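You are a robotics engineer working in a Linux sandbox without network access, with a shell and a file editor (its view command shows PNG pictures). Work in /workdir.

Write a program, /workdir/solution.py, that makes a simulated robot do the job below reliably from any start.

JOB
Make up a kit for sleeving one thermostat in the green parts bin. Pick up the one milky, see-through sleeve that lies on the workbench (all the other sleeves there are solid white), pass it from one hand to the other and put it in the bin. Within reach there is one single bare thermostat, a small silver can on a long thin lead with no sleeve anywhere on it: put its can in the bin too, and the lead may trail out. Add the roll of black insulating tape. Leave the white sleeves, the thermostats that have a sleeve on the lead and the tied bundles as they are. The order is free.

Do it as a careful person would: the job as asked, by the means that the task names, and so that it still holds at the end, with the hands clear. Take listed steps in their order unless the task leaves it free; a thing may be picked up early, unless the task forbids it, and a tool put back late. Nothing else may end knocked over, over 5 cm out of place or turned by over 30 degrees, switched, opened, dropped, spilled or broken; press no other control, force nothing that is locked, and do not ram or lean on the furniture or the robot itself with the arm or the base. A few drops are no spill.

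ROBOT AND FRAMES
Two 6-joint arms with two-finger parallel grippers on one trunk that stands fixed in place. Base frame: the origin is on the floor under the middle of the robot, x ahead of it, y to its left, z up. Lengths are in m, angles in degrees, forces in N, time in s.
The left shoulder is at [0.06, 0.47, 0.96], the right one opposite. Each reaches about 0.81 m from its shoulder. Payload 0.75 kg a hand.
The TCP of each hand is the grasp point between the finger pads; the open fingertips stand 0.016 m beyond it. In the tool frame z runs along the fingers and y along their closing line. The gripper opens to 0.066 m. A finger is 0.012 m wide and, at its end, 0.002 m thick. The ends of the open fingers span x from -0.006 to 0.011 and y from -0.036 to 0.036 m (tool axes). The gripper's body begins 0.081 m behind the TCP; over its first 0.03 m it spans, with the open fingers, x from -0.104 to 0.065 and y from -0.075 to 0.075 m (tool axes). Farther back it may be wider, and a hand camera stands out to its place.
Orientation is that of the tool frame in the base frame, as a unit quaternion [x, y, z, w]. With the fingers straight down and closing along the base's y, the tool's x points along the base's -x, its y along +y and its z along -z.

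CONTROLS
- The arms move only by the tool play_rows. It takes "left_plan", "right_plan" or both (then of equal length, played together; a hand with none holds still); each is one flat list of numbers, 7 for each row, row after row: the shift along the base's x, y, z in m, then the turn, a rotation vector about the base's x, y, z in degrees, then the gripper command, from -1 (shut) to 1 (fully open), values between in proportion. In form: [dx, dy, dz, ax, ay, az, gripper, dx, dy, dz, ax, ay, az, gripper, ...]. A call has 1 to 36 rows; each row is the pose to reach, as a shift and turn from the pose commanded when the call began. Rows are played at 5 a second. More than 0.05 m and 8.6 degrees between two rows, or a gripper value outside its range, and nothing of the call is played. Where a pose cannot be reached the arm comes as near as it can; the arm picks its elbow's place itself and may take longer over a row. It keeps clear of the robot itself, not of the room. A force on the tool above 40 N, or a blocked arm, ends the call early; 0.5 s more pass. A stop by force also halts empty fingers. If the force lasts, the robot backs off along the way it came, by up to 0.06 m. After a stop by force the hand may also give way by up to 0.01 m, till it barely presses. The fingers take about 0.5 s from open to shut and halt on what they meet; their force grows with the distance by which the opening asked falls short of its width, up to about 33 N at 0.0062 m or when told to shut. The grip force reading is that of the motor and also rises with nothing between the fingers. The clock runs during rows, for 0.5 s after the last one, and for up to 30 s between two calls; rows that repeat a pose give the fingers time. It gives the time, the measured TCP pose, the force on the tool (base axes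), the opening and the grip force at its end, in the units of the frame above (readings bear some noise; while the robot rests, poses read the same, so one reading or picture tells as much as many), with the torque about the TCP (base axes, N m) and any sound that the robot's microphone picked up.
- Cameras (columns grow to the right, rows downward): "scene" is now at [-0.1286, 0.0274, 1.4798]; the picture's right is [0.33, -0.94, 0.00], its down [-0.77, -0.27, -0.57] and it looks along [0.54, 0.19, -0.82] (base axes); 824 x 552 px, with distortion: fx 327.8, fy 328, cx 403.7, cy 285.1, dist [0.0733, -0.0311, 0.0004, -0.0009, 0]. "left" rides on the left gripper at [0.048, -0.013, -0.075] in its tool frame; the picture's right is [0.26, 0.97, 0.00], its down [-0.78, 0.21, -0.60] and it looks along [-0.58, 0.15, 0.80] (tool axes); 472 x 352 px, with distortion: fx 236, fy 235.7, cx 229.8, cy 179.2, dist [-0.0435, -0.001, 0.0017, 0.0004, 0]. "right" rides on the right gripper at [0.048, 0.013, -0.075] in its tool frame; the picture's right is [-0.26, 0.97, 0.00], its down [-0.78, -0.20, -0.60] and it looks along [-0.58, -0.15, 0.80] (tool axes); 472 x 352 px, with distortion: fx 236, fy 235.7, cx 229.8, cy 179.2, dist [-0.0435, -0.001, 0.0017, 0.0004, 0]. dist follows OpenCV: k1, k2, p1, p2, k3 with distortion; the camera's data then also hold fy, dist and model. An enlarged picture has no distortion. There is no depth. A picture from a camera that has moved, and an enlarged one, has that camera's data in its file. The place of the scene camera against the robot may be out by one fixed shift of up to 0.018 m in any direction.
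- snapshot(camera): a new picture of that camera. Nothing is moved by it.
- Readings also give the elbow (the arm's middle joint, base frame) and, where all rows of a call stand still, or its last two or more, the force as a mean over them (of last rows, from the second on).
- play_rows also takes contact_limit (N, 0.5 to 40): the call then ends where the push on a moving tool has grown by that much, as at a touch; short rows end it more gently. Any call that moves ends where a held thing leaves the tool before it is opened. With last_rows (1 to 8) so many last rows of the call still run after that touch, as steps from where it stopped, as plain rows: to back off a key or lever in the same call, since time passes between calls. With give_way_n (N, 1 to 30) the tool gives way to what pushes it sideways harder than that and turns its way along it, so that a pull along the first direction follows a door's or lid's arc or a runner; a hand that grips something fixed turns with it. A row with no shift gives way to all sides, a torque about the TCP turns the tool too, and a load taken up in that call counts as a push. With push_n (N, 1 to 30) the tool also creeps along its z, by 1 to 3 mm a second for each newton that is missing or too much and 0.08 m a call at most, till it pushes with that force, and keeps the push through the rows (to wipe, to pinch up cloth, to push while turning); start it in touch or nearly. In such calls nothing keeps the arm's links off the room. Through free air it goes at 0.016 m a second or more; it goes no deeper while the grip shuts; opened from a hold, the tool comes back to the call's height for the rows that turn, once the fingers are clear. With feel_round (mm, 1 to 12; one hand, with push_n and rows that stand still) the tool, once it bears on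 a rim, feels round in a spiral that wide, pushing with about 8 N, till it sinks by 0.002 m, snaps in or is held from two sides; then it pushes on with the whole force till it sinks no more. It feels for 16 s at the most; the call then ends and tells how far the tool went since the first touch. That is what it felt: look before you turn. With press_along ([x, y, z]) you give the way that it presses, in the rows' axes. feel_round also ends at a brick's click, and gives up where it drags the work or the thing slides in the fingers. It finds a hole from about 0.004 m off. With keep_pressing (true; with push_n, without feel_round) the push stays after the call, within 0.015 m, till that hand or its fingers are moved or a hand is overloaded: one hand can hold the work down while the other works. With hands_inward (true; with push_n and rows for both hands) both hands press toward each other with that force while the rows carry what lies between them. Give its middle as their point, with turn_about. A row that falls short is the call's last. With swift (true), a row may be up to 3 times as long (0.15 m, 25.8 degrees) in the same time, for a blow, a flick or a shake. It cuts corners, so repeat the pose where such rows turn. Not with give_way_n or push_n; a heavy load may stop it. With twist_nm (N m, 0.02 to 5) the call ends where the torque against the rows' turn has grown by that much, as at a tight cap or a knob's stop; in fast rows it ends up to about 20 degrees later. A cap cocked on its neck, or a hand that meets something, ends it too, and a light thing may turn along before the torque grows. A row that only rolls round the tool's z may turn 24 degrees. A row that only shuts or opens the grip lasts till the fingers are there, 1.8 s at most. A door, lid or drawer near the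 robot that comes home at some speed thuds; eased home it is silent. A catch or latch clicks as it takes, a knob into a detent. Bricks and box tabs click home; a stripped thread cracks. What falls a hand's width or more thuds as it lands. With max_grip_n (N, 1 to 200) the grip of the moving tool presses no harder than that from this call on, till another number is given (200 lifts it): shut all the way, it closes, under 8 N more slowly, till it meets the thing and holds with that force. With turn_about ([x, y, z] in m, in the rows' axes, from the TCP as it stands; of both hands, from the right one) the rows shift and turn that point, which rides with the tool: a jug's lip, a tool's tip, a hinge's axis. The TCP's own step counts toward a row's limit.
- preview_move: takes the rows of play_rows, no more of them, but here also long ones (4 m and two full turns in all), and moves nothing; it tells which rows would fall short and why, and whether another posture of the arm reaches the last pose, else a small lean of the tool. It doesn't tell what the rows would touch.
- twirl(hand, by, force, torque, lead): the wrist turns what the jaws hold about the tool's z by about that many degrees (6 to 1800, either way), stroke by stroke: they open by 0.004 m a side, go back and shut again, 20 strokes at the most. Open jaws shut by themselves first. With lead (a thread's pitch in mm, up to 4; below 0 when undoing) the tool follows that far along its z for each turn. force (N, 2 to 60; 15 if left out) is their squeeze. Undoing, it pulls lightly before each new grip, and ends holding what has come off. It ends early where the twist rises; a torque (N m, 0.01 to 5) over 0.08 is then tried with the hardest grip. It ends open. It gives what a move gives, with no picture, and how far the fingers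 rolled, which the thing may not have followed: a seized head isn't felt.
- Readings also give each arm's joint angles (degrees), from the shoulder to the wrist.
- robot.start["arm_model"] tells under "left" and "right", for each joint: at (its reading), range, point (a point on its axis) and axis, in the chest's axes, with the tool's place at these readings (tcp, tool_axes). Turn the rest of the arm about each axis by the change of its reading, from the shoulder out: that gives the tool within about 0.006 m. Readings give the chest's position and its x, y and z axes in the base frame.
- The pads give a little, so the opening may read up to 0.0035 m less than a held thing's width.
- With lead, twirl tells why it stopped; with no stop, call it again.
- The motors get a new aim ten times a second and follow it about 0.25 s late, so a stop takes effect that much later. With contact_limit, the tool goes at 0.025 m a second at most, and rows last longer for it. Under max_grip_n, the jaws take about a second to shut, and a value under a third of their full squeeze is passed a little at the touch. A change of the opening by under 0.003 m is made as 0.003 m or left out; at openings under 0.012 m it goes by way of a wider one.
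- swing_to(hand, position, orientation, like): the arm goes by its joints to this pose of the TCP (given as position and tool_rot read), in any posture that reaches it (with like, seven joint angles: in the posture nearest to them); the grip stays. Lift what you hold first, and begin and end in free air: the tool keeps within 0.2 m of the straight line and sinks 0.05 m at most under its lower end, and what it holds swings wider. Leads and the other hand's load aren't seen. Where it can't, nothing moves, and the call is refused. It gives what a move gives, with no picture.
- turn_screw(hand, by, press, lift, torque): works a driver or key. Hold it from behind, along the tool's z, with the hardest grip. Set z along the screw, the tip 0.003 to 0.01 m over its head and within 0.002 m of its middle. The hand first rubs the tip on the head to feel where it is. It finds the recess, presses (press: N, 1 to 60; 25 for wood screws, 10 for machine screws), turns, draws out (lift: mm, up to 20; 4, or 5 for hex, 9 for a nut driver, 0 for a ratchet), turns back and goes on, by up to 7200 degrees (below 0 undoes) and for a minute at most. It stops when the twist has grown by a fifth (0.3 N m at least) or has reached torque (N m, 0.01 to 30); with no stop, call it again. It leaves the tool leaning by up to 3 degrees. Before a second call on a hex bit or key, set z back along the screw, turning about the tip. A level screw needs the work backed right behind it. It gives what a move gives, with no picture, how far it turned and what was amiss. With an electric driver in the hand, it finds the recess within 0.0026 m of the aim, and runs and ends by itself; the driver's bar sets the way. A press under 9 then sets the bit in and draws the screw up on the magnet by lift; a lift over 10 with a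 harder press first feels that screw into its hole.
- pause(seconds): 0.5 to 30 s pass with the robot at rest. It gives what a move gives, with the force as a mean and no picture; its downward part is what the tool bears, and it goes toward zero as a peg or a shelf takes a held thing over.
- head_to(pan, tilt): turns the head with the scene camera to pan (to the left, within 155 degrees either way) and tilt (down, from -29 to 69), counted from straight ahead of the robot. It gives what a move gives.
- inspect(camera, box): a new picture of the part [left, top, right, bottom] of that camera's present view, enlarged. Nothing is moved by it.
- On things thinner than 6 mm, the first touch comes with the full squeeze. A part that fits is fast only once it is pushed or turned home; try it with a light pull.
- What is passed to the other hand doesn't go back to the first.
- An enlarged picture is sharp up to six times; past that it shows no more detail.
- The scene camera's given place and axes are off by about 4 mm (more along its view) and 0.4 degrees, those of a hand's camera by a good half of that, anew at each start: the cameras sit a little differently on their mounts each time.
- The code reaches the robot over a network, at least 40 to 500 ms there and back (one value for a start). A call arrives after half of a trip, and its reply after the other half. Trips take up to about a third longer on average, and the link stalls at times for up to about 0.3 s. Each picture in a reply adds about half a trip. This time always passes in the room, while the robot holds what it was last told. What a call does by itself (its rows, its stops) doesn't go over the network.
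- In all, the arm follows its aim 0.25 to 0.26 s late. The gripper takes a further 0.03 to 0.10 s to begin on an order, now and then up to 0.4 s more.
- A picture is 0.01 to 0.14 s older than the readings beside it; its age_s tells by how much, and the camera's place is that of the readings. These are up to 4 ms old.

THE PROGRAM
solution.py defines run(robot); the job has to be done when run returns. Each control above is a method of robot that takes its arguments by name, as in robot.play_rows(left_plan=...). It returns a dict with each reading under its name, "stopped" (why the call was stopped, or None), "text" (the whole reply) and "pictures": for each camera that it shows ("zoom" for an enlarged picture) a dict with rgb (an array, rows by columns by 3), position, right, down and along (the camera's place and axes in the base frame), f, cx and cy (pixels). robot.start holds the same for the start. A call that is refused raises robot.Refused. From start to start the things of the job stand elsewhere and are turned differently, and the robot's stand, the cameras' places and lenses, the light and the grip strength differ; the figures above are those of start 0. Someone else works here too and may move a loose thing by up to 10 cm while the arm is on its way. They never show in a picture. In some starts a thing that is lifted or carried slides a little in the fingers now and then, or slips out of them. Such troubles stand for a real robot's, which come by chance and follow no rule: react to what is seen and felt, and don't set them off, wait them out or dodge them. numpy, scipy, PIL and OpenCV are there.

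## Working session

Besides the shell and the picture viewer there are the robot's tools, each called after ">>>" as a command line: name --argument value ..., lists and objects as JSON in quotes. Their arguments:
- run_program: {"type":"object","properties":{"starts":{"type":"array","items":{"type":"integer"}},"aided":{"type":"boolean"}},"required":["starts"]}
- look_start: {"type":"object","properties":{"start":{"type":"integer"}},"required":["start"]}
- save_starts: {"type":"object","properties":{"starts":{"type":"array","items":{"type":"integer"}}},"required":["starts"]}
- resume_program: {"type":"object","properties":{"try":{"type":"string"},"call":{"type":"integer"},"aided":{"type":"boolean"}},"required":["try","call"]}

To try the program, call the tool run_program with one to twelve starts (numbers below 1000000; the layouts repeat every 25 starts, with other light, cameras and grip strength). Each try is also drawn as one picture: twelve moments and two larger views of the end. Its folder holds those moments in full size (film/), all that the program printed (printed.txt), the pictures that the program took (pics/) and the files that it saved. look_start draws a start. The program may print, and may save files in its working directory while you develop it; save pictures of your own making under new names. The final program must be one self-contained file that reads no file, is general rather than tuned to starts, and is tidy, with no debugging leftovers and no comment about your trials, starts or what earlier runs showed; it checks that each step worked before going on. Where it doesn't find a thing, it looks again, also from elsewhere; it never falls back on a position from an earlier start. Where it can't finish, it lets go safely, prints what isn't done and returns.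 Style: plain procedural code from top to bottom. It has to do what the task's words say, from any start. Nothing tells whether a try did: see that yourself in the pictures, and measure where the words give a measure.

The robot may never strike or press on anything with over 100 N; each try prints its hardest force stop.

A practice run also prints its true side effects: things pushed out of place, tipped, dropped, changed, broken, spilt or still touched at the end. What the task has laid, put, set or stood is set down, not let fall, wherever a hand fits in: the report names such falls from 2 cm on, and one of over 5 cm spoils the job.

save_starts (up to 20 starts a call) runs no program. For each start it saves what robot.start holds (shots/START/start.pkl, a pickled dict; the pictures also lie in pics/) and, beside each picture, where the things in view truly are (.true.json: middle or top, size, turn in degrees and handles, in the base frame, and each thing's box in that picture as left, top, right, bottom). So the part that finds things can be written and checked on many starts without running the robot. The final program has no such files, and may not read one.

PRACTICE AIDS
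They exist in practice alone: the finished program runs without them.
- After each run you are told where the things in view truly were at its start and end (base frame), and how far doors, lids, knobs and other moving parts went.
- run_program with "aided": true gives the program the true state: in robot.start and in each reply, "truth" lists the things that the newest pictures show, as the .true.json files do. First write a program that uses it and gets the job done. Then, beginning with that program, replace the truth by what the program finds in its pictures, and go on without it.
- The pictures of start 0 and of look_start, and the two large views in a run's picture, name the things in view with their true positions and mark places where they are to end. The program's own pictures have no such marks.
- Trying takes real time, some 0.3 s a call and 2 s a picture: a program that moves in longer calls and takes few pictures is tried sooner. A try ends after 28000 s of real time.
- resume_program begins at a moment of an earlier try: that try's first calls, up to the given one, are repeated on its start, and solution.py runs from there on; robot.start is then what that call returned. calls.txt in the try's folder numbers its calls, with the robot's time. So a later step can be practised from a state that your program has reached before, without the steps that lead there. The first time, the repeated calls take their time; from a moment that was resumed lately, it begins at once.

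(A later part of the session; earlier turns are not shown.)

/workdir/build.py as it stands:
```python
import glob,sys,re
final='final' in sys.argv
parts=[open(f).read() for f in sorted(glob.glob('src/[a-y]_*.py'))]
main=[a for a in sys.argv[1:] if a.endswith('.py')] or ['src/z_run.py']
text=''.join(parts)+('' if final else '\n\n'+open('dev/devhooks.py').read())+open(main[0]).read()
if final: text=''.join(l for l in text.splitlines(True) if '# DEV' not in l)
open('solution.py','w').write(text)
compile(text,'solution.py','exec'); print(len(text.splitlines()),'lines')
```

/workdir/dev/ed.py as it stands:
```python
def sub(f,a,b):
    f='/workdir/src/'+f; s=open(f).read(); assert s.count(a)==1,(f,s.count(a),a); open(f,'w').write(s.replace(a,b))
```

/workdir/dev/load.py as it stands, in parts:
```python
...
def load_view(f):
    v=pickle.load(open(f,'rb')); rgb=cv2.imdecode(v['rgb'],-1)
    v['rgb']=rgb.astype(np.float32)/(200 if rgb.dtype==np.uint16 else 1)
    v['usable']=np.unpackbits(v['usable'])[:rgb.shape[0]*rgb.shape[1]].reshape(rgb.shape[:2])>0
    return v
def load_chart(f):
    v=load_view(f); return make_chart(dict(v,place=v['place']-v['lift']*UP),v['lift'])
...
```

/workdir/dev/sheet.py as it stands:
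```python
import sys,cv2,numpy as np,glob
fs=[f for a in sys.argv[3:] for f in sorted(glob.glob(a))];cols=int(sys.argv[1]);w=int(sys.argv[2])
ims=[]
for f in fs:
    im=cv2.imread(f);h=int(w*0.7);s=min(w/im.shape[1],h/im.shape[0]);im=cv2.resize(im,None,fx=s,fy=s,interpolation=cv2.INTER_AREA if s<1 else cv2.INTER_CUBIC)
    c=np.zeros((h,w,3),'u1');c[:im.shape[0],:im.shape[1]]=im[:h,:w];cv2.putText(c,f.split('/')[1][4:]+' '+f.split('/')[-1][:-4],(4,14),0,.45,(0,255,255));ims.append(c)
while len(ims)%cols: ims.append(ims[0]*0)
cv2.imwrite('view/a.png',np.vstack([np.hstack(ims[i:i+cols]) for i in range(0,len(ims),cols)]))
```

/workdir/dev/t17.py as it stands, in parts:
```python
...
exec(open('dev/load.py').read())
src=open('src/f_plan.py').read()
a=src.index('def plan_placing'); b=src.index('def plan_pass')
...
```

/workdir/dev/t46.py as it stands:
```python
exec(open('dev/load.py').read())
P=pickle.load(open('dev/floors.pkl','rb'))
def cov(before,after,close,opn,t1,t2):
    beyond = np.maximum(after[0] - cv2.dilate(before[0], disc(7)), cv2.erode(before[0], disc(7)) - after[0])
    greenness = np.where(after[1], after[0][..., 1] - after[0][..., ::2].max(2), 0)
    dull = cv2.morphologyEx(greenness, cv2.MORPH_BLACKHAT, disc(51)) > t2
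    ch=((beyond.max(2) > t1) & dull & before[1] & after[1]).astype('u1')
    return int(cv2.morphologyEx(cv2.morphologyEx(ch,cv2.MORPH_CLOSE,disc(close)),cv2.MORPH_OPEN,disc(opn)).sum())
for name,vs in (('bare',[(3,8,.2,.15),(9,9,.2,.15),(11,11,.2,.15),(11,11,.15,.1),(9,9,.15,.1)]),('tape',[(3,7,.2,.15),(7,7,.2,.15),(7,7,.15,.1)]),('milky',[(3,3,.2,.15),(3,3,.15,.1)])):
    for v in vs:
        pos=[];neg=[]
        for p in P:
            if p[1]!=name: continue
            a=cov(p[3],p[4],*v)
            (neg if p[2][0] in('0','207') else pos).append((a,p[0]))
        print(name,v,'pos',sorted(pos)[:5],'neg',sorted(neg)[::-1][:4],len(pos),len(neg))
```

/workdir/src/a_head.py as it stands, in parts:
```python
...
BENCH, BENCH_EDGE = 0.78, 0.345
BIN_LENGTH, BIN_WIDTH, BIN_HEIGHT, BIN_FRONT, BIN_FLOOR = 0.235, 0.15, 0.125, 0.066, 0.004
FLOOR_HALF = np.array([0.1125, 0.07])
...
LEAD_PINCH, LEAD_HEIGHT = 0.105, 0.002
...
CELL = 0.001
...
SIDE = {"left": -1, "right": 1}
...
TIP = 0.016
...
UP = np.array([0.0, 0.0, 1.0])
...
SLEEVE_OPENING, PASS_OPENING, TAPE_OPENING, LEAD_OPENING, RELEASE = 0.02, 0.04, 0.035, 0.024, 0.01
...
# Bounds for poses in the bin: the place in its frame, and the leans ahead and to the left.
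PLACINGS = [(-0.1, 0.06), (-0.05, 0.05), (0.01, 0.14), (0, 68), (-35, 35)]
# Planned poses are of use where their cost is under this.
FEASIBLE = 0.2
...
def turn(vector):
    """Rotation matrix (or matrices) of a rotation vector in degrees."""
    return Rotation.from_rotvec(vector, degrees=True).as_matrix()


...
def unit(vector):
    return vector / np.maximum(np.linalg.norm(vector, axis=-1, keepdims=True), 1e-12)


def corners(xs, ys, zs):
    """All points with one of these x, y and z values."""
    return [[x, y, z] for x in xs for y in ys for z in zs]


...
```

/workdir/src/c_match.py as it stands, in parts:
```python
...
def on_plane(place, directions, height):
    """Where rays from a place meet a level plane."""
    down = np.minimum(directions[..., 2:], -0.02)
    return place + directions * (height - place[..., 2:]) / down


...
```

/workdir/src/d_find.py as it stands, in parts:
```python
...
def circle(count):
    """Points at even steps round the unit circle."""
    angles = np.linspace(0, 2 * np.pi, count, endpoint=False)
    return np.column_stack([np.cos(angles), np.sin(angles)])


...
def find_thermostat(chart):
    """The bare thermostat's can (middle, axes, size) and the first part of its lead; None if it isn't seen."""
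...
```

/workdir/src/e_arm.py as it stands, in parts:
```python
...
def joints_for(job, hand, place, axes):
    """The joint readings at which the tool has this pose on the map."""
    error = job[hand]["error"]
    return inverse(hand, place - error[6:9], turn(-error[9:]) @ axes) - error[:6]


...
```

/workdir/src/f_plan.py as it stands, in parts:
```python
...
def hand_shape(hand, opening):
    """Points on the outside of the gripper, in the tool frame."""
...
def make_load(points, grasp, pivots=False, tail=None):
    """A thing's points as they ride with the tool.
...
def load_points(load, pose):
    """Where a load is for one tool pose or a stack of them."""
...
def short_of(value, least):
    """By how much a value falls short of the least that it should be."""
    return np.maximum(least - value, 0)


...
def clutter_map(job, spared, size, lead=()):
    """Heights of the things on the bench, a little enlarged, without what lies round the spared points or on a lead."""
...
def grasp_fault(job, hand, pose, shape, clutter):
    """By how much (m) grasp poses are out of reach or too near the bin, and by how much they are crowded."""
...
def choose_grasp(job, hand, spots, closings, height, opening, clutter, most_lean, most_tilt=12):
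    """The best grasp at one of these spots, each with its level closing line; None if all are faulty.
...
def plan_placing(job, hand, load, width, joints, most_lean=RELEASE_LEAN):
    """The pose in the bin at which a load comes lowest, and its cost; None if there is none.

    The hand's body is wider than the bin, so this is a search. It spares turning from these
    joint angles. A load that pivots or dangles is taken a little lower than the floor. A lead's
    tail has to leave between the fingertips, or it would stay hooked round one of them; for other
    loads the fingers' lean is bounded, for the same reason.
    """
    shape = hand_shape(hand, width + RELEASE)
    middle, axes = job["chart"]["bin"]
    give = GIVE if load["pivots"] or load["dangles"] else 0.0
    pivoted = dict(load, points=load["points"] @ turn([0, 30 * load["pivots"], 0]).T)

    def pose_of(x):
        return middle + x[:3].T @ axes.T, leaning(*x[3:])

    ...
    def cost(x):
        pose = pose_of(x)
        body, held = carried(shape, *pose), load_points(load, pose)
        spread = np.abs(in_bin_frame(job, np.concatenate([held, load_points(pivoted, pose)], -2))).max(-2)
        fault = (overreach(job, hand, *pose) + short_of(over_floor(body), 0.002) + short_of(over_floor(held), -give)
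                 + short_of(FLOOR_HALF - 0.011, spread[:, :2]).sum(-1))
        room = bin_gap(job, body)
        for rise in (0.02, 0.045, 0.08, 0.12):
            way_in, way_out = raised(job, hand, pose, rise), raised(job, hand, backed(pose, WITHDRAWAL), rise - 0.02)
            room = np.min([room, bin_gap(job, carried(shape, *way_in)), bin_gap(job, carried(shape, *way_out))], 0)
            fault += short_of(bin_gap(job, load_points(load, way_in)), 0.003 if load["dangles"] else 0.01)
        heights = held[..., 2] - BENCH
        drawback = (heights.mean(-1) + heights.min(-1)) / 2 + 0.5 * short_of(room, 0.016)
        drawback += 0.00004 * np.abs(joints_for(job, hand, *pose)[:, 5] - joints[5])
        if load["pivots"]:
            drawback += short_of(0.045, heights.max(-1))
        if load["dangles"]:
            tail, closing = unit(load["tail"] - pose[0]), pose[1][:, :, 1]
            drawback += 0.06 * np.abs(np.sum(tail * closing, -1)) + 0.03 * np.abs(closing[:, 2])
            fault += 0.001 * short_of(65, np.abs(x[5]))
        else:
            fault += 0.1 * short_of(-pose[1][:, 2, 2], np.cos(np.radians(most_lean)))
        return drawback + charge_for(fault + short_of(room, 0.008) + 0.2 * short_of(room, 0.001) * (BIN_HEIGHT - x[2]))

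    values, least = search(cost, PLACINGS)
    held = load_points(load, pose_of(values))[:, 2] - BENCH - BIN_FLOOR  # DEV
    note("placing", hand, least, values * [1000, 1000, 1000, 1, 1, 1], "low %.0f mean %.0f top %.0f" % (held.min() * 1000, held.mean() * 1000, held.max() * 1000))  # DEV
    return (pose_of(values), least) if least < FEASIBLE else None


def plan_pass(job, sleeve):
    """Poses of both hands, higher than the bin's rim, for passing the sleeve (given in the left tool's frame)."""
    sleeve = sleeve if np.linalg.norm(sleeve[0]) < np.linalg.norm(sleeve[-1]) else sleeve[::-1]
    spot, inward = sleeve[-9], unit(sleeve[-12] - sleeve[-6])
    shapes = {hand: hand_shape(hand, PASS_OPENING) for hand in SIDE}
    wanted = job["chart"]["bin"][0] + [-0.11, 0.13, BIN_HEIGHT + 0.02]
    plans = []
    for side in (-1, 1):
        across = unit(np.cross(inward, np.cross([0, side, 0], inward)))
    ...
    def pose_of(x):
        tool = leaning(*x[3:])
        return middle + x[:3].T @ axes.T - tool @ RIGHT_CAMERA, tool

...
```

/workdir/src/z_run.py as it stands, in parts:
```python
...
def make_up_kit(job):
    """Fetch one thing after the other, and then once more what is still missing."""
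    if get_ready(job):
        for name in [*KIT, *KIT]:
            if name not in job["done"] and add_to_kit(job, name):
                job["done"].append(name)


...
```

```bash
cd /workdir && awk '/===== bare/{p=1} p' runs/037_start86/notes.txt | grep -v "^move\|^travel\|-> look" | cut -c1-200; ls runs/037_start86 | tr '\n' ' '
```

```text
===== bare thermostat 0 255.2
[0.63  0.053 0.78 ] around 0.05 281 thin 0.90 share 0.65 score 140
grasp left 0 -36 0 0.008127 0 0
drawing [-0.19   0.015  0.   ] 0.06898 0.01505 [-0.052  0.181  0.009]
grip left 262.7 0.05 0.0496 0 None
look left True [-1.3 -2.4 -1.4] [-0.021  0.084  0.15 ] [2.  1.6 0.7] 631/692 88/88
can seen 0.6128
look left True [-0.949 -0.819 -0.084] [0.178 0.019 0.019] [2.1 1.5 0.5] 442/445 69/69
can seen 0.6312
grip left 278.7 0 0.0292 25.2 None
grip left 289.6 0.0442 0.044 0.1 None
chart -> 34 [ 0.572 -0.13   0.78 ] -0.1352 -0.004377
[0.433 0.067 0.78 ] around 0.07 485 thin 0.97 share 0.73 score 168
===== bare thermostat 1 300.2
[0.433 0.067 0.78 ] around 0.07 485 thin 0.97 share 0.73 score 168
grasp left 0 -16 0 0.00359 0 0
grip left 304.1 0.024 0.0241 0.1 None
look left True [-1.7 -0.2  1.2] [ 0.258 -0.44   0.121] [1.5 1.2 0.7] 509/548 74/74
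lead evidence 20 [1.  1.  0.9 1.  1.  1.  1.  1.  1.  0.9 1.  1.  1.  1.  1.  0.9 1.  1.  1.  0.9]
look left True [-0.077 -0.091  0.263] [-0.035 -0.133 -0.174] [1.3 1.  0.6] 339/364 80/80
lead evidence 20 [1. 1. 1. 1. 1. 1. 1. 1. 1. 1. 1. 1. 1. 1. 1. 1. 1. 1. 1. 1.]
grip left 319.6 0 0 19.4 None
can seen 0.07761
placing left 0.256 [-58.2  31.8 100.6  66.1 -19.3  -5. ] low -9 mean -1 top 7
grip left 335.9 0.015 0.0148 0.1 None
chart -> 38 [ 0.572 -0.13   0.78 ] -0.1357 -0.004377
[0.474 0.045 0.78 ] around 0.03 437 thin 0.97 share 0.63 score 151
===== bare thermostat 2 346.5
[0.474 0.045 0.78 ] around 0.03 437 thin 0.97 share 0.63 score 151
grasp left 0 -24 0 0.005121 0 0
grip left 350 0.024 0.0241 0.1 None
look left True [-0.095  0.016 -0.934] [0.094 0.19  0.143] [2.  1.4 0.7] 466/573 100/100
lead evidence 20 [0.    0.    0.    0.    0.    0.    0.    0.    0.    0.    0.    0.    0.    0.    0.    0.06  0.176 0.292 0.386 0.536]
chart -> 40 [ 0.572 -0.13   0.78 ] -0.133 -0.004377
[0.474 0.045 0.78 ] around 0.03 437 thin 0.97 share 0.64 score 151
===== bare thermostat 3 366.5
[0.474 0.045 0.78 ] around 0.03 437 thin 0.97 share 0.64 score 151
grasp left 0 -24 0 0.005118 0 0
grip left 369.7 0.024 0.0241 0.1 None
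look left True [-0.115 -0.109 -0.367] [ 0.018 -0.07   0.276] [2.  1.5 0.6] 534/634 100/100
look left True [ 0.331  0.189 -0.018] [-0.05   0.067  0.094] [2.5 1.6 0.7] 181/262 100/100
grip left 385.4 0 0 22.3 None
can seen 0.07704
placing left 0.05993 [-42.8  14.8 136.   55.  -30.4  -3.1] low 31 mean 39 top 47
look left True [ 0.9 -2.4 -0.4] [-0.207 -0.135  0.454] [3.4 1.9 1.8] 6/11 259/259
look left True [ 0.659  0.421 -0.158] [-0.245  0.242  0.057] [3.3 1.5 2. ] 38/38 242/242
grip left 406.4 0.012 0.0118 0 None
chart -> 48 [ 0.572 -0.13   0.78 ] -0.1362 -0.004377
grip right 421.4 0.066 0.0655 0.1 None
look right True [0.21  0.152 0.13 ] [ 0.041 -0.044  0.028] [2.8 1.8 2.3] 11/93 69/69
area 695 True
calls.txt chart01.pkl chart07.pkl chart18.pkl chart28.pkl chart34.pkl chart38.pkl chart40.pkl chart48.pkl film film.png look01_chart.jpg look02.jpg look03.jpg look04.jpg look05.jpg look06.jpg look07_chart.jpg look08.jpg look09.jpg look10_at_grasp.jpg look11.jpg look12.jpg look13_pass.jpg look14.jpg look15.jpg look16_in_bin.jpg look17_out.jpg look18_chart.jpg look19.jpg look20_floor.jpg look21.jpg look22.jpg look23_at_grasp.jpg look24.jpg look25.jpg look26_in_bin.jpg look27_out.jpg look28_chart.jpg look29.jpg look30_floor.jpg look31.jpg look32.jpg look33_at_grasp.jpg look34_chart.jpg look35.jpg look36.jpg look37_at_grasp.jpg look38_chart.jpg look39.jpg look40_chart.jpg look41.jpg look42.jpg look43_at_grasp.jpg look44.jpg look45.jpg look46_in_bin.jpg look47_out.jpg look48_chart.jpg look49.jpg look50_floor.jpg notes.txt pics printed.txt solution.py view02.pkl view03.pkl view04.pkl view05.pkl view06.pkl view08.pkl view09.pkl view11.pkl view12.pkl view14.pkl view15.pkl view19.pkl view21.pkl view22.pkl view24.pkl view25.pkl view29.pkl view31.pkl view32.pkl view35.pkl view36.pkl view39.pkl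 view41.pkl view42.pkl view44.pkl view45.pkl view49.pkl 
```

```bash
cd /workdir && cat dev/t48.py | head -40; echo ------; cat dev/load.py | head -40; echo -----; grep -l "chart.*pkl" dev/*.py; nproc; grep -h "placing left" runs/03[2-4]*/notes.txt | tail -30
```

```text
exec(open('dev/t46.py').read().split("for name,vs")[0])
E=[p[3] for i,p in enumerate(P) if i==0 or P[i-1][0]!=p[0]]
for t in ((.2,.15),(.15,.15),(.2,.1),(.17,.12),(.12,.15),(.15,.1)):
    x=np.array([cov(a,b,3,3,*t) for a,b in zip(E,E[1:])])
    pos={n:sorted(cov(p[3],p[4],s,s,*t) for p in P if p[1]==n and p[2][0] not in('0','207'))[:3] for n,s in (('milky',3),('tape',7),('bare',11))}
    print(t,'cross >180: %d of %d'%((x>180).sum(),len(x)),pos)
p=[p for p in P if p[0]=='23/33' and p[1]=='milky'][0]
ims=[np.clip(np.exp(q[0]) * [60, 120, 60] * q[1][..., None], 0, 255)[::-1,::-1, ::-1] for q in p[3:]]
cv2.imwrite('view/a.png',cv2.resize(np.hstack(ims).astype('u1'),None,fx=2,fy=2))
------
import glob,pickle,time,json,sys,os
for f in sorted(glob.glob('/workdir/src/[a-y]_*.py')): exec(compile(open(f).read(),f,'exec'))
np.set_printoptions(precision=3,suppress=True,linewidth=200)
def note(*a): print(*[np.round(x,3) if isinstance(x,(float,np.ndarray,np.floating)) else x for x in a])
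def fake_job(f):
    D=pickle.load(open(f,'rb'))
    ch=make_chart(stitch([as_view(p) for p in D['tiles']]))
    off=ch['bin'][0]-D['b']-[.58,-.02,.78]
    job={'chart':ch,'reading':{'left_opening':0.,'right_opening':0.}}
    for h in SIDE: job[h]={'error':np.r_[np.zeros(6),off,np.zeros(3)],'load':np.zeros((0,3))}
    return job
LOGS=['runs/006_start0/log.pkl']+['runs/007_start%d/log.pkl'%n for n in (10,14,11,3)]

def load_view(f):
    v=pickle.load(open(f,'rb')); rgb=cv2.imdecode(v['rgb'],-1)
    v['rgb']=rgb.astype(np.float32)/(200 if rgb.dtype==np.uint16 else 1)
    v['usable']=np.unpackbits(v['usable'])[:rgb.shape[0]*rgb.shape[1]].reshape(rgb.shape[:2])>0
    return v
def load_chart(f):
    v=load_view(f); return make_chart(dict(v,place=v['place']-v['lift']*UP),v['lift'])
def keep_floor(*a): pass
-----
dev/devhooks.py
dev/keep_018.py
dev/t12.py
dev/t13.py
dev/t15.py
dev/t16.py
dev/t17.py
dev/t18.py
dev/t20.py
dev/t30.py
dev/t31.py
dev/t32.py
dev/t36.py
dev/t41.py
dev/t43.py
2
placing left 0.02009 [-38.5  12.7 112.8  42.7  -7.2  -9.6] low 10 mean 18 top 26
placing left 0.03347 [-45.3   2.7  59.5  33.3  -7.8 -49.4] low 13 mean 38 top 63
placing left 0.03901 [-58.1  15.7  61.3  34.5   0.1  91.1] low 10 mean 36 top 61
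placing left 0.03204 [-47.3   0.4  59.1  32.3  -8.7 -50.9] low 12 mean 36 top 61
placing left 0.02008 [ -6.6  14.8 119.   46.4  -7.4  -9. ] low 10 mean 18 top 26
placing left 0.03791 [-46.    0.7  64.   36.2 -10.4 -50.5] low 16 mean 42 top 69
placing left 0.04122 [-56.9  17.5  63.5  36.5  -1.2  90.5] low 12 mean 37 top 63
placing left 0.03631 [ -42.3  -35.4   67.2   37.5  -21.3 -132. ] low 12 mean 40 top 68
placing left 0.003691 [-58.9 -16.1 100.2  67.8  -0.5  -0.6] low -9 mean -1 top 7
placing left 0.02266 [ -40.3  -28.7   47.4   24.9  -11.8 -121.2] low 1 mean 23 top 46
placing left 0.02981 [-61.5 -35.7  48.8  10.4 -21.9 -51.2] low 10 mean 31 top 53
placing left 0.02215 [ -38.7  -30.1   49.6   27.5  -12.5 -118.9] low 0 mean 24 top 48
placing left 0.003246 [-30.5  16.3  87.8  33.   -6.5 -10.3] low -9 mean -1 top 7
placing left 0.04834 [-63.2   7.9  77.6  40.8 -14.8 -64.6] low 26 mean 54 top 81
placing left 0.05512 [-76.   -2.3  73.4  42.5 -14.   -4.8] low 28 mean 56 top 85
placing left 0.04834 [-63.2   7.9  77.6  40.8 -14.8 -64.6] low 26 mean 54 top 81
placing left 0.05512 [-76.   -2.3  73.4  42.5 -14.   -4.8] low 28 mean 56 top 85
placing left 0.004461 [-57.4  10.8  99.3  65.9  -6.6  -6.2] low -9 mean -1 top 7
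placing left 0.04486 [-65.7  21.8  77.8  45.5  -2.6 -83.1] low 22 mean 50 top 79
placing left 0.04708 [-57.3   4.   71.5  43.7 -11.2  85.3] low 16 mean 45 top 73
placing left 0.04322 [-65.   21.5  75.   41.4  -3.5 -73.3] low 21 mean 48 top 76
placing left 0.002711 [-64.8 -14.9 103.9  68.   -4.7  -3.8] low -9 mean -1 top 7
placing left 0.03579 [ -39.6  -33.8   65.    38.3  -19.  -129.2] low 11 mean 39 top 66
placing left 0.03961 [-58.1  15.1  62.4  35.8  -0.6  90.4] low 11 mean 36 top 62
placing left 0.03452 [-45.   -7.9  60.8  34.  -12.  -52.3] low 14 mean 39 top 65
placing left 0.02002 [-18.6  12.7 113.   43.7  -8.  -10.2] low 10 mean 18 top 26
placing left 0.03753 [ -47.4  -34.8   67.    35.7  -21.  -131.3] low 13 mean 41 top 68
placing left 0.04125 [-55.1 -30.4  66.   31.  -20.6  48.2] low 13 mean 40 top 66
placing left 0.03778 [-49.3  -3.2  62.8  33.5 -11.9 -52.3] low 17 mean 42 top 68
placing left 0.02053 [-37.   10.2 113.   47.2  -7.9  -9.2] low 10 mean 18 top 26
```

```bash
cd /workdir && R=runs/037_start86; python3 dev/sheet.py 4 400 $R/look28_chart.jpg $R/look34_chart.jpg $R/look38_chart.jpg $R/look48_chart.jpg $R/look37_at_grasp.jpg $R/look39.jpg $R/look46_in_bin.jpg $R/look49.jpg
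```

```text
(no output)
```

View /workdir/view/a.png

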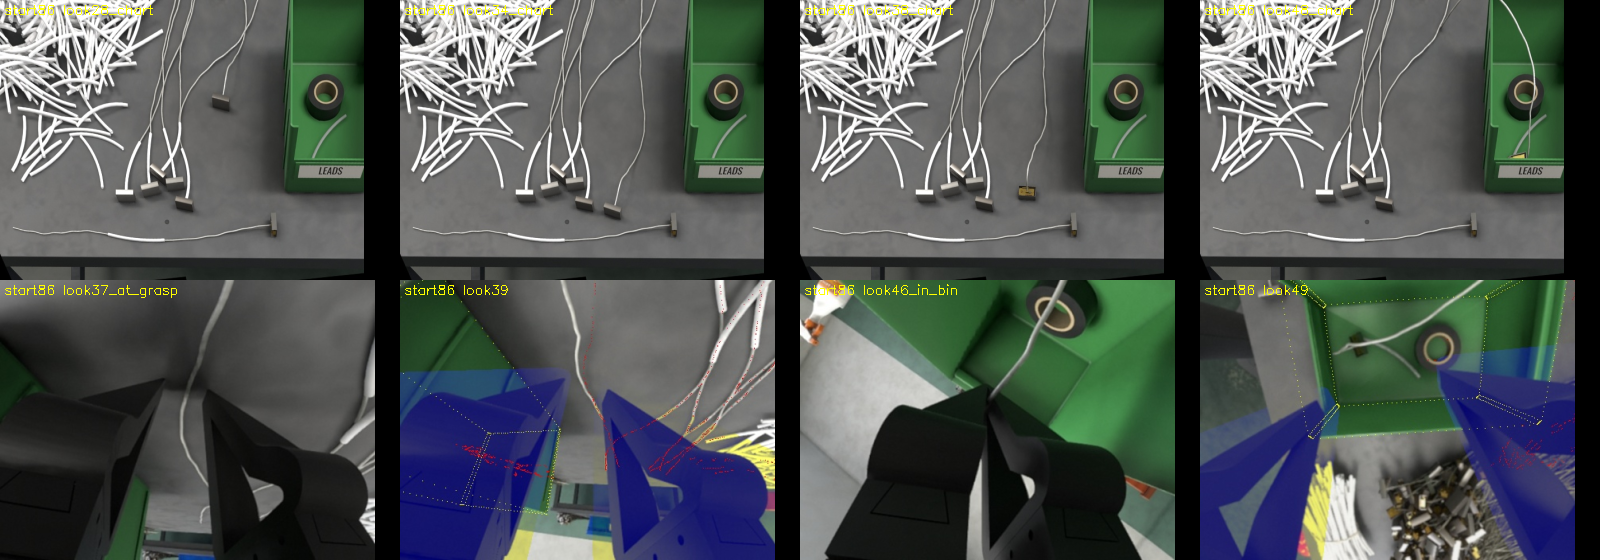

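```bash
cd /workdir && cat > dev/t49.py <<'E'
exec(open('dev/load.py').read())
R=sys.argv[1]; C=sys.argv[2]
v=load_view(f'runs/{R}/chart{C}.pkl'); ch=load_chart(f'runs/{R}/chart{C}.pkl')
job={'chart':ch,'reading':{'left_opening':0.,'right_opening':0.}}
for h in SIDE: job[h]={'error':v['errors'][h],'load':None}
cont=np.zeros(np.ceil(2*FLOOR_HALF/CELL).astype(int))
def mark(p,r,h):
    global cont
    m=np.zeros_like(cont); c=((np.array(p)+FLOOR_HALF)/CELL).astype(int); cv2.circle(m,(int(c[1]),int(c[0])),int(r/CELL)+10,h,-1); cont=np.maximum(cont,m)
tx,ty=float(sys.argv[3]),float(sys.argv[4])
mark([tx,ty],.033,.019)
for s in np.linspace(-.05,.05,21): mark([-.02+s*np.cos(np.radians(143)),-.002+s*np.sin(np.radians(143))],.003,.005)
job['contents']=cont
th=find_thermostat(ch)
middle,axes,size,lead=th
eye=ch['view']['place']
can = middle + np.array(corners(*np.outer(size, [-0.5, 0.5]))) @ axes.T
clutter = clutter_map(job, np.vstack([on_plane(eye, can - eye, BENCH), can]), 0.009, lead)
line = on_plane(eye, lead - eye, BENCH + LEAD_HEIGHT)
index = np.clip(np.argmax(np.linalg.norm(line - middle, axis=1) > LEAD_PINCH), 8, len(line) - 9)
pinch, closing = line[index], np.cross(UP, unit(line[index + 8] - line[index - 8]))
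heading = np.cross(closing, UP)
straight, tail = pinch[None] - LEAD_PINCH * heading, pinch + 0.4 * heading + 0.2 * UP
print(pinch,heading,ch['bin'][0],job['left']['error'])
if __name__=='__main__' and len(sys.argv)>5:
  for lean in (0,-8,-16,-24,-32,-40,-48):
    ahead=np.cross(closing,-UP); up=np.stack([ahead,closing,np.cross(ahead,closing)],-1)
    ax=turn(closing*lean)@up; g=(pinch-ax@[.002,0,TIP],ax)
    t=time.time()
    print('lean',lean,grasp_fault(job,'left',g,hand_shape('left',LEAD_OPENING),clutter),end=' ')
    plan_placing(job,'left',make_load(straight,g,False,tail),0.,joints_for(job,'left',*g))
E
python3 dev/t49.py 037_start86 34 0.041 0.003 x;  python3 dev/t49.py 037_start86 34 0.018 0.001 x
```

```text
[0.433 0.067 0.78 ] around 0.07 485 thin 0.97 share 0.73 score 168
[0.514 0.03  0.782] [ 0.886 -0.464  0.   ] [ 0.572 -0.13   0.78 ] [ 0.959  0.073  0.191 -2.229 -1.069 -0.628 -0.011 -0.005  0.002  0.777  0.356  0.001]
lean 0 (np.float64(0.12679665942299742), np.float64(0.009000000543892384)) placing left 0.023 [-67.236  12.926 110.173  64.255 -23.434   1.638] low -4 mean 4 top 12
lean -8 (np.float64(0.056639996569473244), np.float64(0.0030000004917383194)) placing left 0.037 [-63.367  13.673 120.515  66.793 -23.601   3.   ] low 10 mean 18 top 26
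lean -16 (np.float64(0.0), np.float64(0.0)) placing left 0.254 [-58.662  34.574  99.544  66.096 -17.397  -6.665] low -9 mean -1 top 7
lean -24 (np.float64(0.0), np.float64(0.0)) placing left 0.058 [-56.383  12.524 134.781  65.548 -24.636 -20.725] low 29 mean 37 top 45
lean -32 (np.float64(0.0), np.float64(0.0)) placing left 0.257 [-46.807  33.144  91.181  64.776 -22.453  -5.049] low -9 mean -1 top 7
lean -40 (np.float64(0.0), np.float64(0.0)) placing left 0.258 [-39.35   29.956  85.25   59.785 -26.165  -4.817] low -9 mean -1 top 7
lean -48 (np.float64(0.01225266101439939), np.float64(0.009899814894316572)) placing left 0.259 [-33.734  25.752  79.396  55.982 -31.343  -4.056] low -9 mean -1 top 7
[0.433 0.067 0.78 ] around 0.07 485 thin 0.97 share 0.73 score 168
[0.514 0.03  0.782] [ 0.886 -0.464  0.   ] [ 0.572 -0.13   0.78 ] [ 0.959  0.073  0.191 -2.229 -1.069 -0.628 -0.011 -0.005  0.002  0.777  0.356  0.001]
lean 0 (np.float64(0.12679665942299742), np.float64(0.009000000543892384)) placing left 0.022 [-71.606   9.016 106.365  67.714 -26.657  -4.281] low -8 mean -0 top 8
lean -8 (np.float64(0.056639996569473244), np.float64(0.0030000004917383194)) placing left 0.251 [-62.473  33.258 102.868  65.154 -16.212  -6.764] low -9 mean -1 top 7
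lean -16 (np.float64(0.0), np.float64(0.0)) placing left 0.255 [-57.815  34.521  99.282  64.775 -18.015  -6.466] low -9 mean -1 top 7
lean -24 (np.float64(0.0), np.float64(0.0)) placing left 0.256 [-52.813  33.822  95.528  65.368 -19.733  -6.15 ] low -9 mean -1 top 7
lean -32 (np.float64(0.0), np.float64(0.0)) placing left 0.065 [-51.506  10.409 134.029  63.106 -27.482 -22.986] low 33 mean 41 top 49
lean -40 (np.float64(0.0), np.float64(0.0)) placing left 0.258 [-41.086  31.039  86.346  63.203 -25.967  -4.151] low -9 mean -1 top 7
lean -48 (np.float64(0.01225266101439939), np.float64(0.009899814894316572)) placing left 0.259 [-34.153  26.679  80.334  57.875 -30.857  -3.77 ] low -9 mean -1 top 7
```

```bash
cd /workdir && cat > dev/t50.py <<'E'
import sys
exec(open('dev/t49.py').read().split("if __name__")[0])
costs=[]
_search=search
def search(cost,bounds):
    costs.append(cost); return np.array([0,0,.1,0,0,0.]),1
note=lambda *a:None
def de(cost,bounds,**k):
    o=dict(seed=1,popsize=10,maxiter=120,tol=0,atol=0.0003); o.update(k)
    r=differential_evolution(cost,bounds,vectorized=True,updating='deferred',polish=False,**o); return r
for lean in (-12,-16,-24,-32):
    ahead=np.cross(closing,-UP); up=np.stack([ahead,closing,np.cross(ahead,closing)],-1)
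    ax=turn(closing*lean)@up; g=(pinch-ax@[.002,0,TIP],ax)
    plan_placing(job,'left',make_load(straight,g,False,tail),0.,joints_for(job,'left',*g))
    cost=costs[-1]
    print('lean',lean)
    for name,b,k in (('std',PLACINGS+[(-50,50)],{}),('rand',PLACINGS+[(-50,50)],dict(strategy='rand1bin',maxiter=400)),
        ('high',[(-0.1, 0.06), (-0.05, 0.05), (0.11, 0.16), (0, 68), (-35, 35),(-50,50)],{}),
        ('wide',[(-0.1, 0.06), (-0.05, 0.05), (0.05, 0.16), (0, 80), (-55, 35),(-65,65)],dict(strategy='rand1bin',maxiter=600,recombination=.9)),
        ('cr',PLACINGS+[(-50,50)],dict(recombination=.95)),
        ('crrand',PLACINGS+[(-50,50)],dict(recombination=.95,strategy='randtobest1bin')),):
        t=time.time(); rs=[de(cost,b,seed=s,**k) for s in (1,2,3)]; r=min(rs,key=lambda r:r.fun)
        print('  ',name,[round(r.fun,3) for r in rs],(r.x*[1e3,1e3,1e3,1,1,1]).round(),'%.1fs'%((time.time()-t)/3))
E
python3 dev/t50.py 037_start86 34 0.018 0.001
```

```text
[0.433 0.067 0.78 ] around 0.07 485 thin 0.97 share 0.73 score 168
[0.514 0.03  0.782] [ 0.886 -0.464  0.   ] [ 0.572 -0.13   0.78 ] [ 0.959  0.073  0.191 -2.229 -1.069 -0.628 -0.011 -0.005  0.002  0.777  0.356  0.001]
lean -12
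   std [np.float64(0.051), np.float64(0.251), np.float64(0.251)] [-62.  11. 131.  62. -24. -22.] 1.2s
   rand [np.float64(0.051), np.float64(0.051), np.float64(0.052)] [-62.  12. 130.  61. -25. -22.] 5.3s
   high [np.float64(0.051), np.float64(0.051), np.float64(0.051)] [-64.  31. 144.  68. -15. -11.] 1.5s
   wide [np.float64(0.051), np.float64(0.051), np.float64(0.051)] [-65.  37. 145.  70. -15. -11.] 2.2s
   cr [np.float64(0.251), np.float64(0.05), np.float64(0.051)] [-62.  11. 130.  60. -25. -22.] 1.1s
   crrand [np.float64(0.251), np.float64(0.252), np.float64(0.251)] [-62.  34. 101.  67. -17.  -7.] 0.9s
lean -16
   std [np.float64(0.054), np.float64(0.054), np.float64(0.254)] [-58.   6. 126.  57. -29. -26.] 1.8s
   rand [np.float64(0.053), np.float64(0.053), np.float64(0.053)] [-60.  13. 133.  64. -24. -20.] 5.7s
   high [np.float64(0.054), np.float64(0.054), np.float64(0.054)] [-60.  29. 143.  67. -17. -14.] 1.6s
   wide [np.float64(0.053), np.float64(0.054), np.float64(0.053)] [-63.  34. 147.  72. -14. -11.] 2.5s
   cr [np.float64(0.254), np.float64(0.053), np.float64(0.053)] [-61.  13. 133.  64. -24. -21.] 1.0s
   crrand [np.float64(0.254), np.float64(0.255), np.float64(0.254)] [-58.  34. 100.  66. -17.  -7.] 0.7s
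lean -24
   std [np.float64(0.256), np.float64(0.256), np.float64(0.256)] [-52.  34.  95.  65. -20.  -6.] 1.3s
   rand [np.float64(0.059), np.float64(0.058), np.float64(0.256)] [-57.  13. 135.  66. -24. -20.] 4.1s
   high [np.float64(0.058), np.float64(0.058), np.float64(0.059)] [-55.  37. 149.  68. -14.  -9.] 1.8s
   wide [np.float64(0.057), np.float64(0.057), np.float64(0.057)] [-57.  36. 149.  73. -14. -11.] 2.8s
   cr [np.float64(0.256), np.float64(0.256), np.float64(0.256)] [-53.  34.  96.  66. -20.  -6.] 0.7s
   crrand [np.float64(0.256), np.float64(0.256), np.float64(0.256)] [-53.  34.  96.  65. -20.  -6.] 0.8s
lean -32
   std [np.float64(0.257), np.float64(0.257), np.float64(0.257)] [-45.  32.  90.  62. -23.  -5.] 1.4s
   rand [np.float64(0.257), np.float64(0.257), np.float64(0.257)] [-46.  33.  91.  63. -23.  -5.] 2.8s
   high [np.float64(0.061), np.float64(0.062), np.float64(0.064)] [-49.  37. 146.  68. -16.  -8.] 1.8s
   wide [np.float64(0.061), np.float64(0.061), np.float64(0.061)] [-52.  35. 146.  72. -16. -12.] 2.9s
   cr [np.float64(0.257), np.float64(0.257), np.float64(0.257)] [-45.  32.  90.  62. -23.  -5.] 0.8s
   crrand [np.float64(0.257), np.float64(0.257), np.float64(0.257)] [-47.  32.  91.  64. -23.  -5.] 0.7s
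```

```bash
cd /workdir && cat dev/m_thermo.py; cat > dev/t51.py <<'E'
import sys
exec(open('dev/t49.py').read().split("if __name__")[0])
for hang in (.105,.12,.135,.15):
    index = np.clip(np.argmax(np.linalg.norm(line - middle, axis=1) > hang), 8, len(line) - 9)
    pinch, closing = line[index], np.cross(UP, unit(line[index + 8] - line[index - 8]))
    heading = np.cross(closing, UP)
    straight, tail = pinch[None] - hang * heading, pinch + 0.4 * heading + 0.2 * UP
    print('hang',hang,pinch)
    f=choose_grasp(job, "left", pinch[None], closing[None], 0.0, LEAD_OPENING, clutter, 24)
    if f:
      for band in ((0.01,.11),(.11,.16)):
        PLACINGS[2]=band
        plan_placing(job,'left',make_load(straight,f[0],False,tail),0.,joints_for(job,'left',*f[0]))
E
python3 dev/t51.py 037_start86 34 0.018 0.001; python3 build.py dev/m_thermo.py
```

```text
# ---------------------------------------------------------------- the job

# Each thing's finder and fetcher, and the least breadth (m) and area (m2) that it shows in the bin.
# The thermostat comes last, so that nothing has to be set down beside its trailing lead.
KIT = {"tape": (find_tape, fetch_tape, 0.007, 0.0008),
       "milky sleeve": (find_sleeve, fetch_sleeve, 0.003, 0.00008),
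       "bare thermostat": (find_thermostat, fetch_thermostat, 0.008, 0.00008)}


def new_job(robot):
    job = {"robot": robot, "reading": robot.start, "head": None, "overview": None, "chart": None, "peep": None, "floor": None,
           "contents": [], "passed": False, "done": []}
    for hand in SIDE:
        job[hand] = {"grip": 1.0, "load": None, "rest": None,
                     "error": np.zeros(12), "doubt": np.diag(FIRST_DOUBT ** 2)}
        take_bearings(job, hand)
    return job


def empty_hands(job):
    for hand in SIDE:
        if holds(job, hand):
            lay_down(job, hand)
        job[hand]["load"] = None


def add_to_kit(job, name):
    """Fetch a thing, anew after a mishap; True once it has left the bench and shows in the bin."""
    finder, fetch, breadth, least_area = KIT[name]
    for attempt in range(4):
        note("=====", name, attempt, job["reading"]["clock"])  # DEV
        found = locate(job, finder)
        fetched = found is not None and fetch(job, found)
        empty_hands(job)
        survey(job)
        if fetched or finder(job["chart"]) is None:
            before, job["floor"] = job["floor"], peep(job)
            note("area", new_area(before, job["floor"], breadth) * 1e6, fetched)  # DEV
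            if new_area(before, job["floor"], breadth) > least_area:
                print(name[-4:], attempt + 1, round(job["reading"]["clock"]), end=" | ")  # DEV
                return True
        if found is None:
            break
    return False


def make_up_kit(job):
    """Fetch one thing after the other, and then once more what is still missing."""
    if survey(job) and calibrate(job, "left") and park(job) and calibrate(job, "right"):
        job["floor"] = peep(job)
        for name in ["bare thermostat"]:
            if name not in job["done"] and add_to_kit(job, name):
                job["done"].append(name)


def run(robot):
    job = new_job(robot)
    try:
        make_up_kit(job)
    except robot.Refused as refusal:
        print("The robot refused a call:", refusal)
        for hand in SIDE:
            take_bearings(job, hand)
    empty_hands(job)
    park(job)
    for name in KIT:
        if name not in job["done"]:
            print(f"Not done: the {name} isn't known to be in the bin.")
    if not job["passed"]:
        print("Not done: the sleeve wasn't passed from one hand to the other.")
[0.433 0.067 0.78 ] around 0.07 485 thin 0.97 share 0.73 score 168
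[0.514 0.03  0.782] [ 0.886 -0.464  0.   ] [ 0.572 -0.13   0.78 ] [ 0.959  0.073  0.191 -2.229 -1.069 -0.628 -0.011 -0.005  0.002  0.777  0.356  0.001]
hang 0.105 [0.514 0.03  0.782]
grasp left 0 -16 0 0.004 0.0 0.0
placing left 0.254 [-57.872  34.038  99.434  65.351 -17.571  -7.241] low -9 mean -1 top 7
placing left 0.055 [-58.591   9.592 130.027  59.012 -26.695 -22.752] low 22 mean 30 top 38
hang 0.12 [0.527 0.024 0.782]
grasp left 0 -24 0 0.007 0.0 0.001
placing left 0.257 [-48.273  38.761 108.856  67.825 -17.303  -0.128] low -9 mean -1 top 7
placing left 0.052 [-50.484  33.481 145.845  67.819 -18.897 -11.144] low 27 mean 35 top 43
hang 0.135 [0.542 0.019 0.782]
grasp left 0 -24 6 0.014 0.0 0.001
placing left 0.269 [ -7.878  40.254 109.976  45.703 -34.887   9.793] low -9 mean -1 top 7
placing left 0.047 [-41.212  49.112 150.966  66.998 -13.691  10.251] low 22 mean 30 top 38
hang 0.15 [0.556 0.016 0.782]
grasp left 0 -20 12 0.017 0.0 0.0
placing left 0.298 [ -6.232  45.819 109.96   42.368 -34.963  36.373] low -9 mean -1 top 7
placing left 0.033 [-38.7    48.97  149.438  65.916 -14.428   8.099] low 5 mean 13 top 21
1688 lines
```

```bash
cd /workdir && sed -n 246,258p src/f_plan.py && grep -n -B2 -A1 "^PLACINGS" src/a_*.py && python3 - <<'E'
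exec(open('dev/ed.py').read())
s=open('src/f_plan.py').read()
a=s.index("    values, least = search(cost, PLACINGS)")
b=s.index("def plan_pass")
s=s[:a]+'''    lowest, highest = PLACING_HEIGHTS
    while lowest < highest:
        values, least = search(cost, [*PLACING_SPOTS, (lowest, highest), *PLACING_LEANS])
        held = load_points(load, pose_of(values))[:, 2] - BENCH - BIN_FLOOR  # DEV
        note("placing", hand, least, values * [1000, 1000, 1000, 1, 1, 1], "low %.0f mean %.0f top %.0f" % (held.min() * 1000, held.mean() * 1000, held.max() * 1000))  # DEV
        if least < FEASIBLE:
            return pose_of(values), least
        lowest = values[2] + 0.02
    return None


'''+s[b:]
open('src/f_plan.py','w').write(s)
sub('f_plan.py','''    The hand's body is wider than the bin, so this is a search. It spares turning from these
    joint angles. A load that pivots or dangles is taken a little lower than the floor. A lead's
    tail has to leave between the fingertips, or it would stay hooked round one of them; for other
    loads the fingers' lean is bounded, for the same reason.
''','''    The hand's body is wider than the bin, so this is a search; where that ends at a faulty pose,
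    it is repeated higher up. It spares turning from these joint angles. A load that pivots or
    dangles is taken a little lower than the floor. A lead's tail has to leave between the
    fingertips, or it would stay hooked round one of them; for other loads the fingers' lean is
    bounded, for the same reason.
''')
import glob
f=glob.glob('src/a_*.py')[0][4:]
sub(f,'''PLACINGS = [(-0.1, 0.06), (-0.05, 0.05), (0.01, 0.14), (0, 68), (-35, 35)]''','''PLACING_SPOTS, PLACING_HEIGHTS, PLACING_LEANS = [(-0.1, 0.06), (-0.05, 0.05)], (0.01, 0.15), [(0, 68), (-35, 35)]''')
E
sed 's/\[\*KIT, \*KIT\]/["bare thermostat"]/' src/z_run.py > dev/m_thermo.py; python3 dev/t49.py 037_start86 34 0.018 0.001 x; python3 build.py dev/m_thermo.py
```

```text
            fault += 0.001 * short_of(65, np.abs(x[5]))
        else:
            fault += 0.1 * short_of(-pose[1][:, 2, 2], np.cos(np.radians(most_lean)))
        return drawback + charge_for(fault + short_of(room, 0.008) + 0.2 * short_of(room, 0.001) * (BIN_HEIGHT - x[2]))

    values, least = search(cost, PLACINGS)
    held = load_points(load, pose_of(values))[:, 2] - BENCH - BIN_FLOOR  # DEV
    note("placing", hand, least, values * [1000, 1000, 1000, 1, 1, 1], "low %.0f mean %.0f top %.0f" % (held.min() * 1000, held.mean() * 1000, held.max() * 1000))  # DEV
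    return (pose_of(values), least) if least < FEASIBLE else None


def plan_pass(job, sleeve):
    """Poses of both hands, higher than the bin's rim, for passing the sleeve (given in the left tool's frame)."""
61-
62-# Bounds for poses in the bin: the place in its frame, and the leans ahead and to the left.
63:PLACINGS = [(-0.1, 0.06), (-0.05, 0.05), (0.01, 0.14), (0, 68), (-35, 35)]
64-# Planned poses are of use where their cost is under this.
[0.433 0.067 0.78 ] around 0.07 485 thin 0.97 share 0.73 score 168
[0.514 0.03  0.782] [ 0.886 -0.464  0.   ] [ 0.572 -0.13   0.78 ] [ 0.959  0.073  0.191 -2.229 -1.069 -0.628 -0.011 -0.005  0.002  0.777  0.356  0.001]
lean 0 (np.float64(0.12679665942299742), np.float64(0.009000000543892384)) placing left 0.024 [-67.469  12.691 111.105  64.351 -23.509   1.252] low -3 mean 5 top 13
lean -8 (np.float64(0.056639996569473244), np.float64(0.0030000004917383194)) placing left 0.048 [-65.521  30.834 142.505  66.836 -14.88  -11.603] low 30 mean 38 top 46
lean -16 (np.float64(0.0), np.float64(0.0)) placing left 0.053 [-60.633  11.954 132.267  63.116 -24.295 -21.032] low 24 mean 32 top 40
lean -24 (np.float64(0.0), np.float64(0.0)) placing left 0.06 [-51.167  33.459 145.398  64.679 -17.543  -4.896] low 41 mean 49 top 57
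lean -32 (np.float64(0.0), np.float64(0.0)) placing left 0.065 [-45.052  36.701 144.974  62.919 -18.188  -4.979] low 45 mean 53 top 61
lean -40 (np.float64(0.0), np.float64(0.0)) placing left 0.258 [-40.176  30.629  85.766  61.356 -25.878  -4.52 ] low -9 mean -1 top 7
placing left 0.067 [-45.9    30.551 144.161  67.966 -19.142 -15.465] low 47 mean 55 top 63
lean -48 (np.float64(0.01225266101439939), np.float64(0.009899814894316572)) placing left 0.259 [-36.411  28.035  81.196  61.247 -30.225  -3.093] low -9 mean -1 top 7
placing left 0.075 [-44.137  10.143 136.77   65.368 -29.24  -23.918] low 44 mean 52 top 60
1712 lines
```

```bash
cd /workdir && python3 - <<'E'
exec(open('dev/ed.py').read())
import glob
f=glob.glob('src/a_*.py')[0][4:]
sub(f,'(0.01, 0.15), [(0, 68)','(0.01, 0.14), [(0, 68)')
sub('f_plan.py','''            drawback += 0.06 * np.abs(np.sum(tail * closing, -1)) + 0.03 * np.abs(closing[:, 2])
''','''            drawback += 0.06 * np.abs(np.sum(tail * closing, -1)) + 0.03 * np.abs(closing[:, 2])
            drawback += 0.5 * short_of(0.02, heights.min(-1))
''')
E
python3 dev/t49.py 037_start86 34 0.018 0.001 x; python3 dev/t49.py 037_start86 34 0.041 0.003 x;  python3 build.py dev/m_thermo.py
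```

```text
[0.433 0.067 0.78 ] around 0.07 485 thin 0.97 share 0.73 score 168
[0.514 0.03  0.782] [ 0.886 -0.464  0.   ] [ 0.572 -0.13   0.78 ] [ 0.959  0.073  0.191 -2.229 -1.069 -0.628 -0.011 -0.005  0.002  0.777  0.356  0.001]
lean 0 (np.float64(0.12679665942299742), np.float64(0.009000000543892384)) placing left 0.022 [-69.929  11.924 107.666  67.244 -24.933   2.008] low -6 mean 2 top 10
lean -8 (np.float64(0.056639996569473244), np.float64(0.0030000004917383194)) placing left 0.251 [-62.473  33.258 102.868  65.154 -16.212  -6.764] low -9 mean -1 top 7
placing left 0.039 [-64.3    14.127 122.877  67.888 -23.065   3.246] low 12 mean 20 top 28
lean -16 (np.float64(0.0), np.float64(0.0)) placing left 0.056 [-56.937   4.8   125.226  55.194 -30.259 -28.068] low 18 mean 26 top 34
lean -24 (np.float64(0.0), np.float64(0.0)) placing left 0.256 [-51.744  33.527  95.13   63.841 -19.806  -5.991] low -9 mean -1 top 7
placing left 0.064 [-55.56    9.807 130.956  61.248 -26.747 -24.43 ] low 26 mean 34 top 42
lean -32 (np.float64(0.0), np.float64(0.0)) placing left 0.257 [-46.012  32.402  90.686  62.93  -22.479  -5.349] low -9 mean -1 top 7
placing left 0.071 [-51.215   2.948 125.169  54.985 -32.629 -32.555] low 26 mean 34 top 42
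lean -40 (np.float64(0.0), np.float64(0.0)) placing left 0.258 [-39.443  30.107  85.246  59.877 -26.096  -4.741] low -9 mean -1 top 7
placing left 0.272 [-44.049  36.509 105.253  67.42  -20.085  -6.458] low 9 mean 17 top 25
placing left 0.08 [-46.014   7.816 131.771  59.943 -30.576 -27.316] low 36 mean 44 top 52
lean -48 (np.float64(0.01225266101439939), np.float64(0.009899814894316572)) placing left 0.259 [-34.843  27.02   80.441  58.589 -30.523  -3.572] low -9 mean -1 top 7
placing left 0.272 [-39.266  35.876 100.458  67.956 -23.147  -4.832] low 8 mean 16 top 24
placing left 0.089 [-44.094   9.079 135.025  63.885 -29.85  -25.704] low 43 mean 51 top 59
[0.433 0.067 0.78 ] around 0.07 485 thin 0.97 share 0.73 score 168
[0.514 0.03  0.782] [ 0.886 -0.464  0.   ] [ 0.572 -0.13   0.78 ] [ 0.959  0.073  0.191 -2.229 -1.069 -0.628 -0.011 -0.005  0.002  0.777  0.356  0.001]
lean 0 (np.float64(0.12679665942299742), np.float64(0.009000000543892384)) placing left 0.023 [-68.963  12.131 108.616  66.292 -24.469   1.45 ] low -5 mean 3 top 11
lean -8 (np.float64(0.056639996569473244), np.float64(0.0030000004917383194)) placing left 0.251 [-62.99   33.767 103.071  66.083 -16.112  -6.859] low -9 mean -1 top 7
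placing left 0.039 [-63.652  14.603 123.081  67.952 -23.09    4.086] low 12 mean 20 top 28
lean -16 (np.float64(0.0), np.float64(0.0)) placing left 0.254 [-57.757  34.244  99.463  65.258 -17.495  -6.68 ] low -9 mean -1 top 7
placing left 0.055 [-58.576   3.64  122.858  53.268 -30.826 -30.678] low 16 mean 24 top 32
lean -24 (np.float64(0.0), np.float64(0.0)) placing left 0.063 [-54.027   3.294 124.66   54.021 -32.079 -30.961] low 21 mean 29 top 37
lean -32 (np.float64(0.0), np.float64(0.0)) placing left 0.257 [-44.543  31.839  90.439  62.036 -23.006  -5.387] low -9 mean -1 top 7
placing left 0.072 [-50.684   2.003 126.221  54.716 -33.388 -31.61 ] low 27 mean 35 top 43
lean -40 (np.float64(0.0), np.float64(0.0)) placing left 0.258 [-39.443  30.107  85.246  59.877 -26.096  -4.741] low -9 mean -1 top 7
placing left 0.272 [-44.049  36.509 105.253  67.42  -20.085  -6.458] low 9 mean 17 top 25
placing left 0.08 [-46.014   7.816 131.771  59.943 -30.576 -27.316] low 36 mean 44 top 52
lean -48 (np.float64(0.01225266101439939), np.float64(0.009899814894316572)) placing left 0.259 [-35.081  26.981  80.296  58.503 -30.461  -3.748] low -9 mean -1 top 7
placing left 0.271 [-39.784  35.869 100.314  67.924 -22.999  -4.859] low 8 mean 16 top 24
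placing left 0.088 [-43.859   9.748 135.712  64.311 -29.572 -24.517] low 43 mean 51 top 59
1713 lines
```

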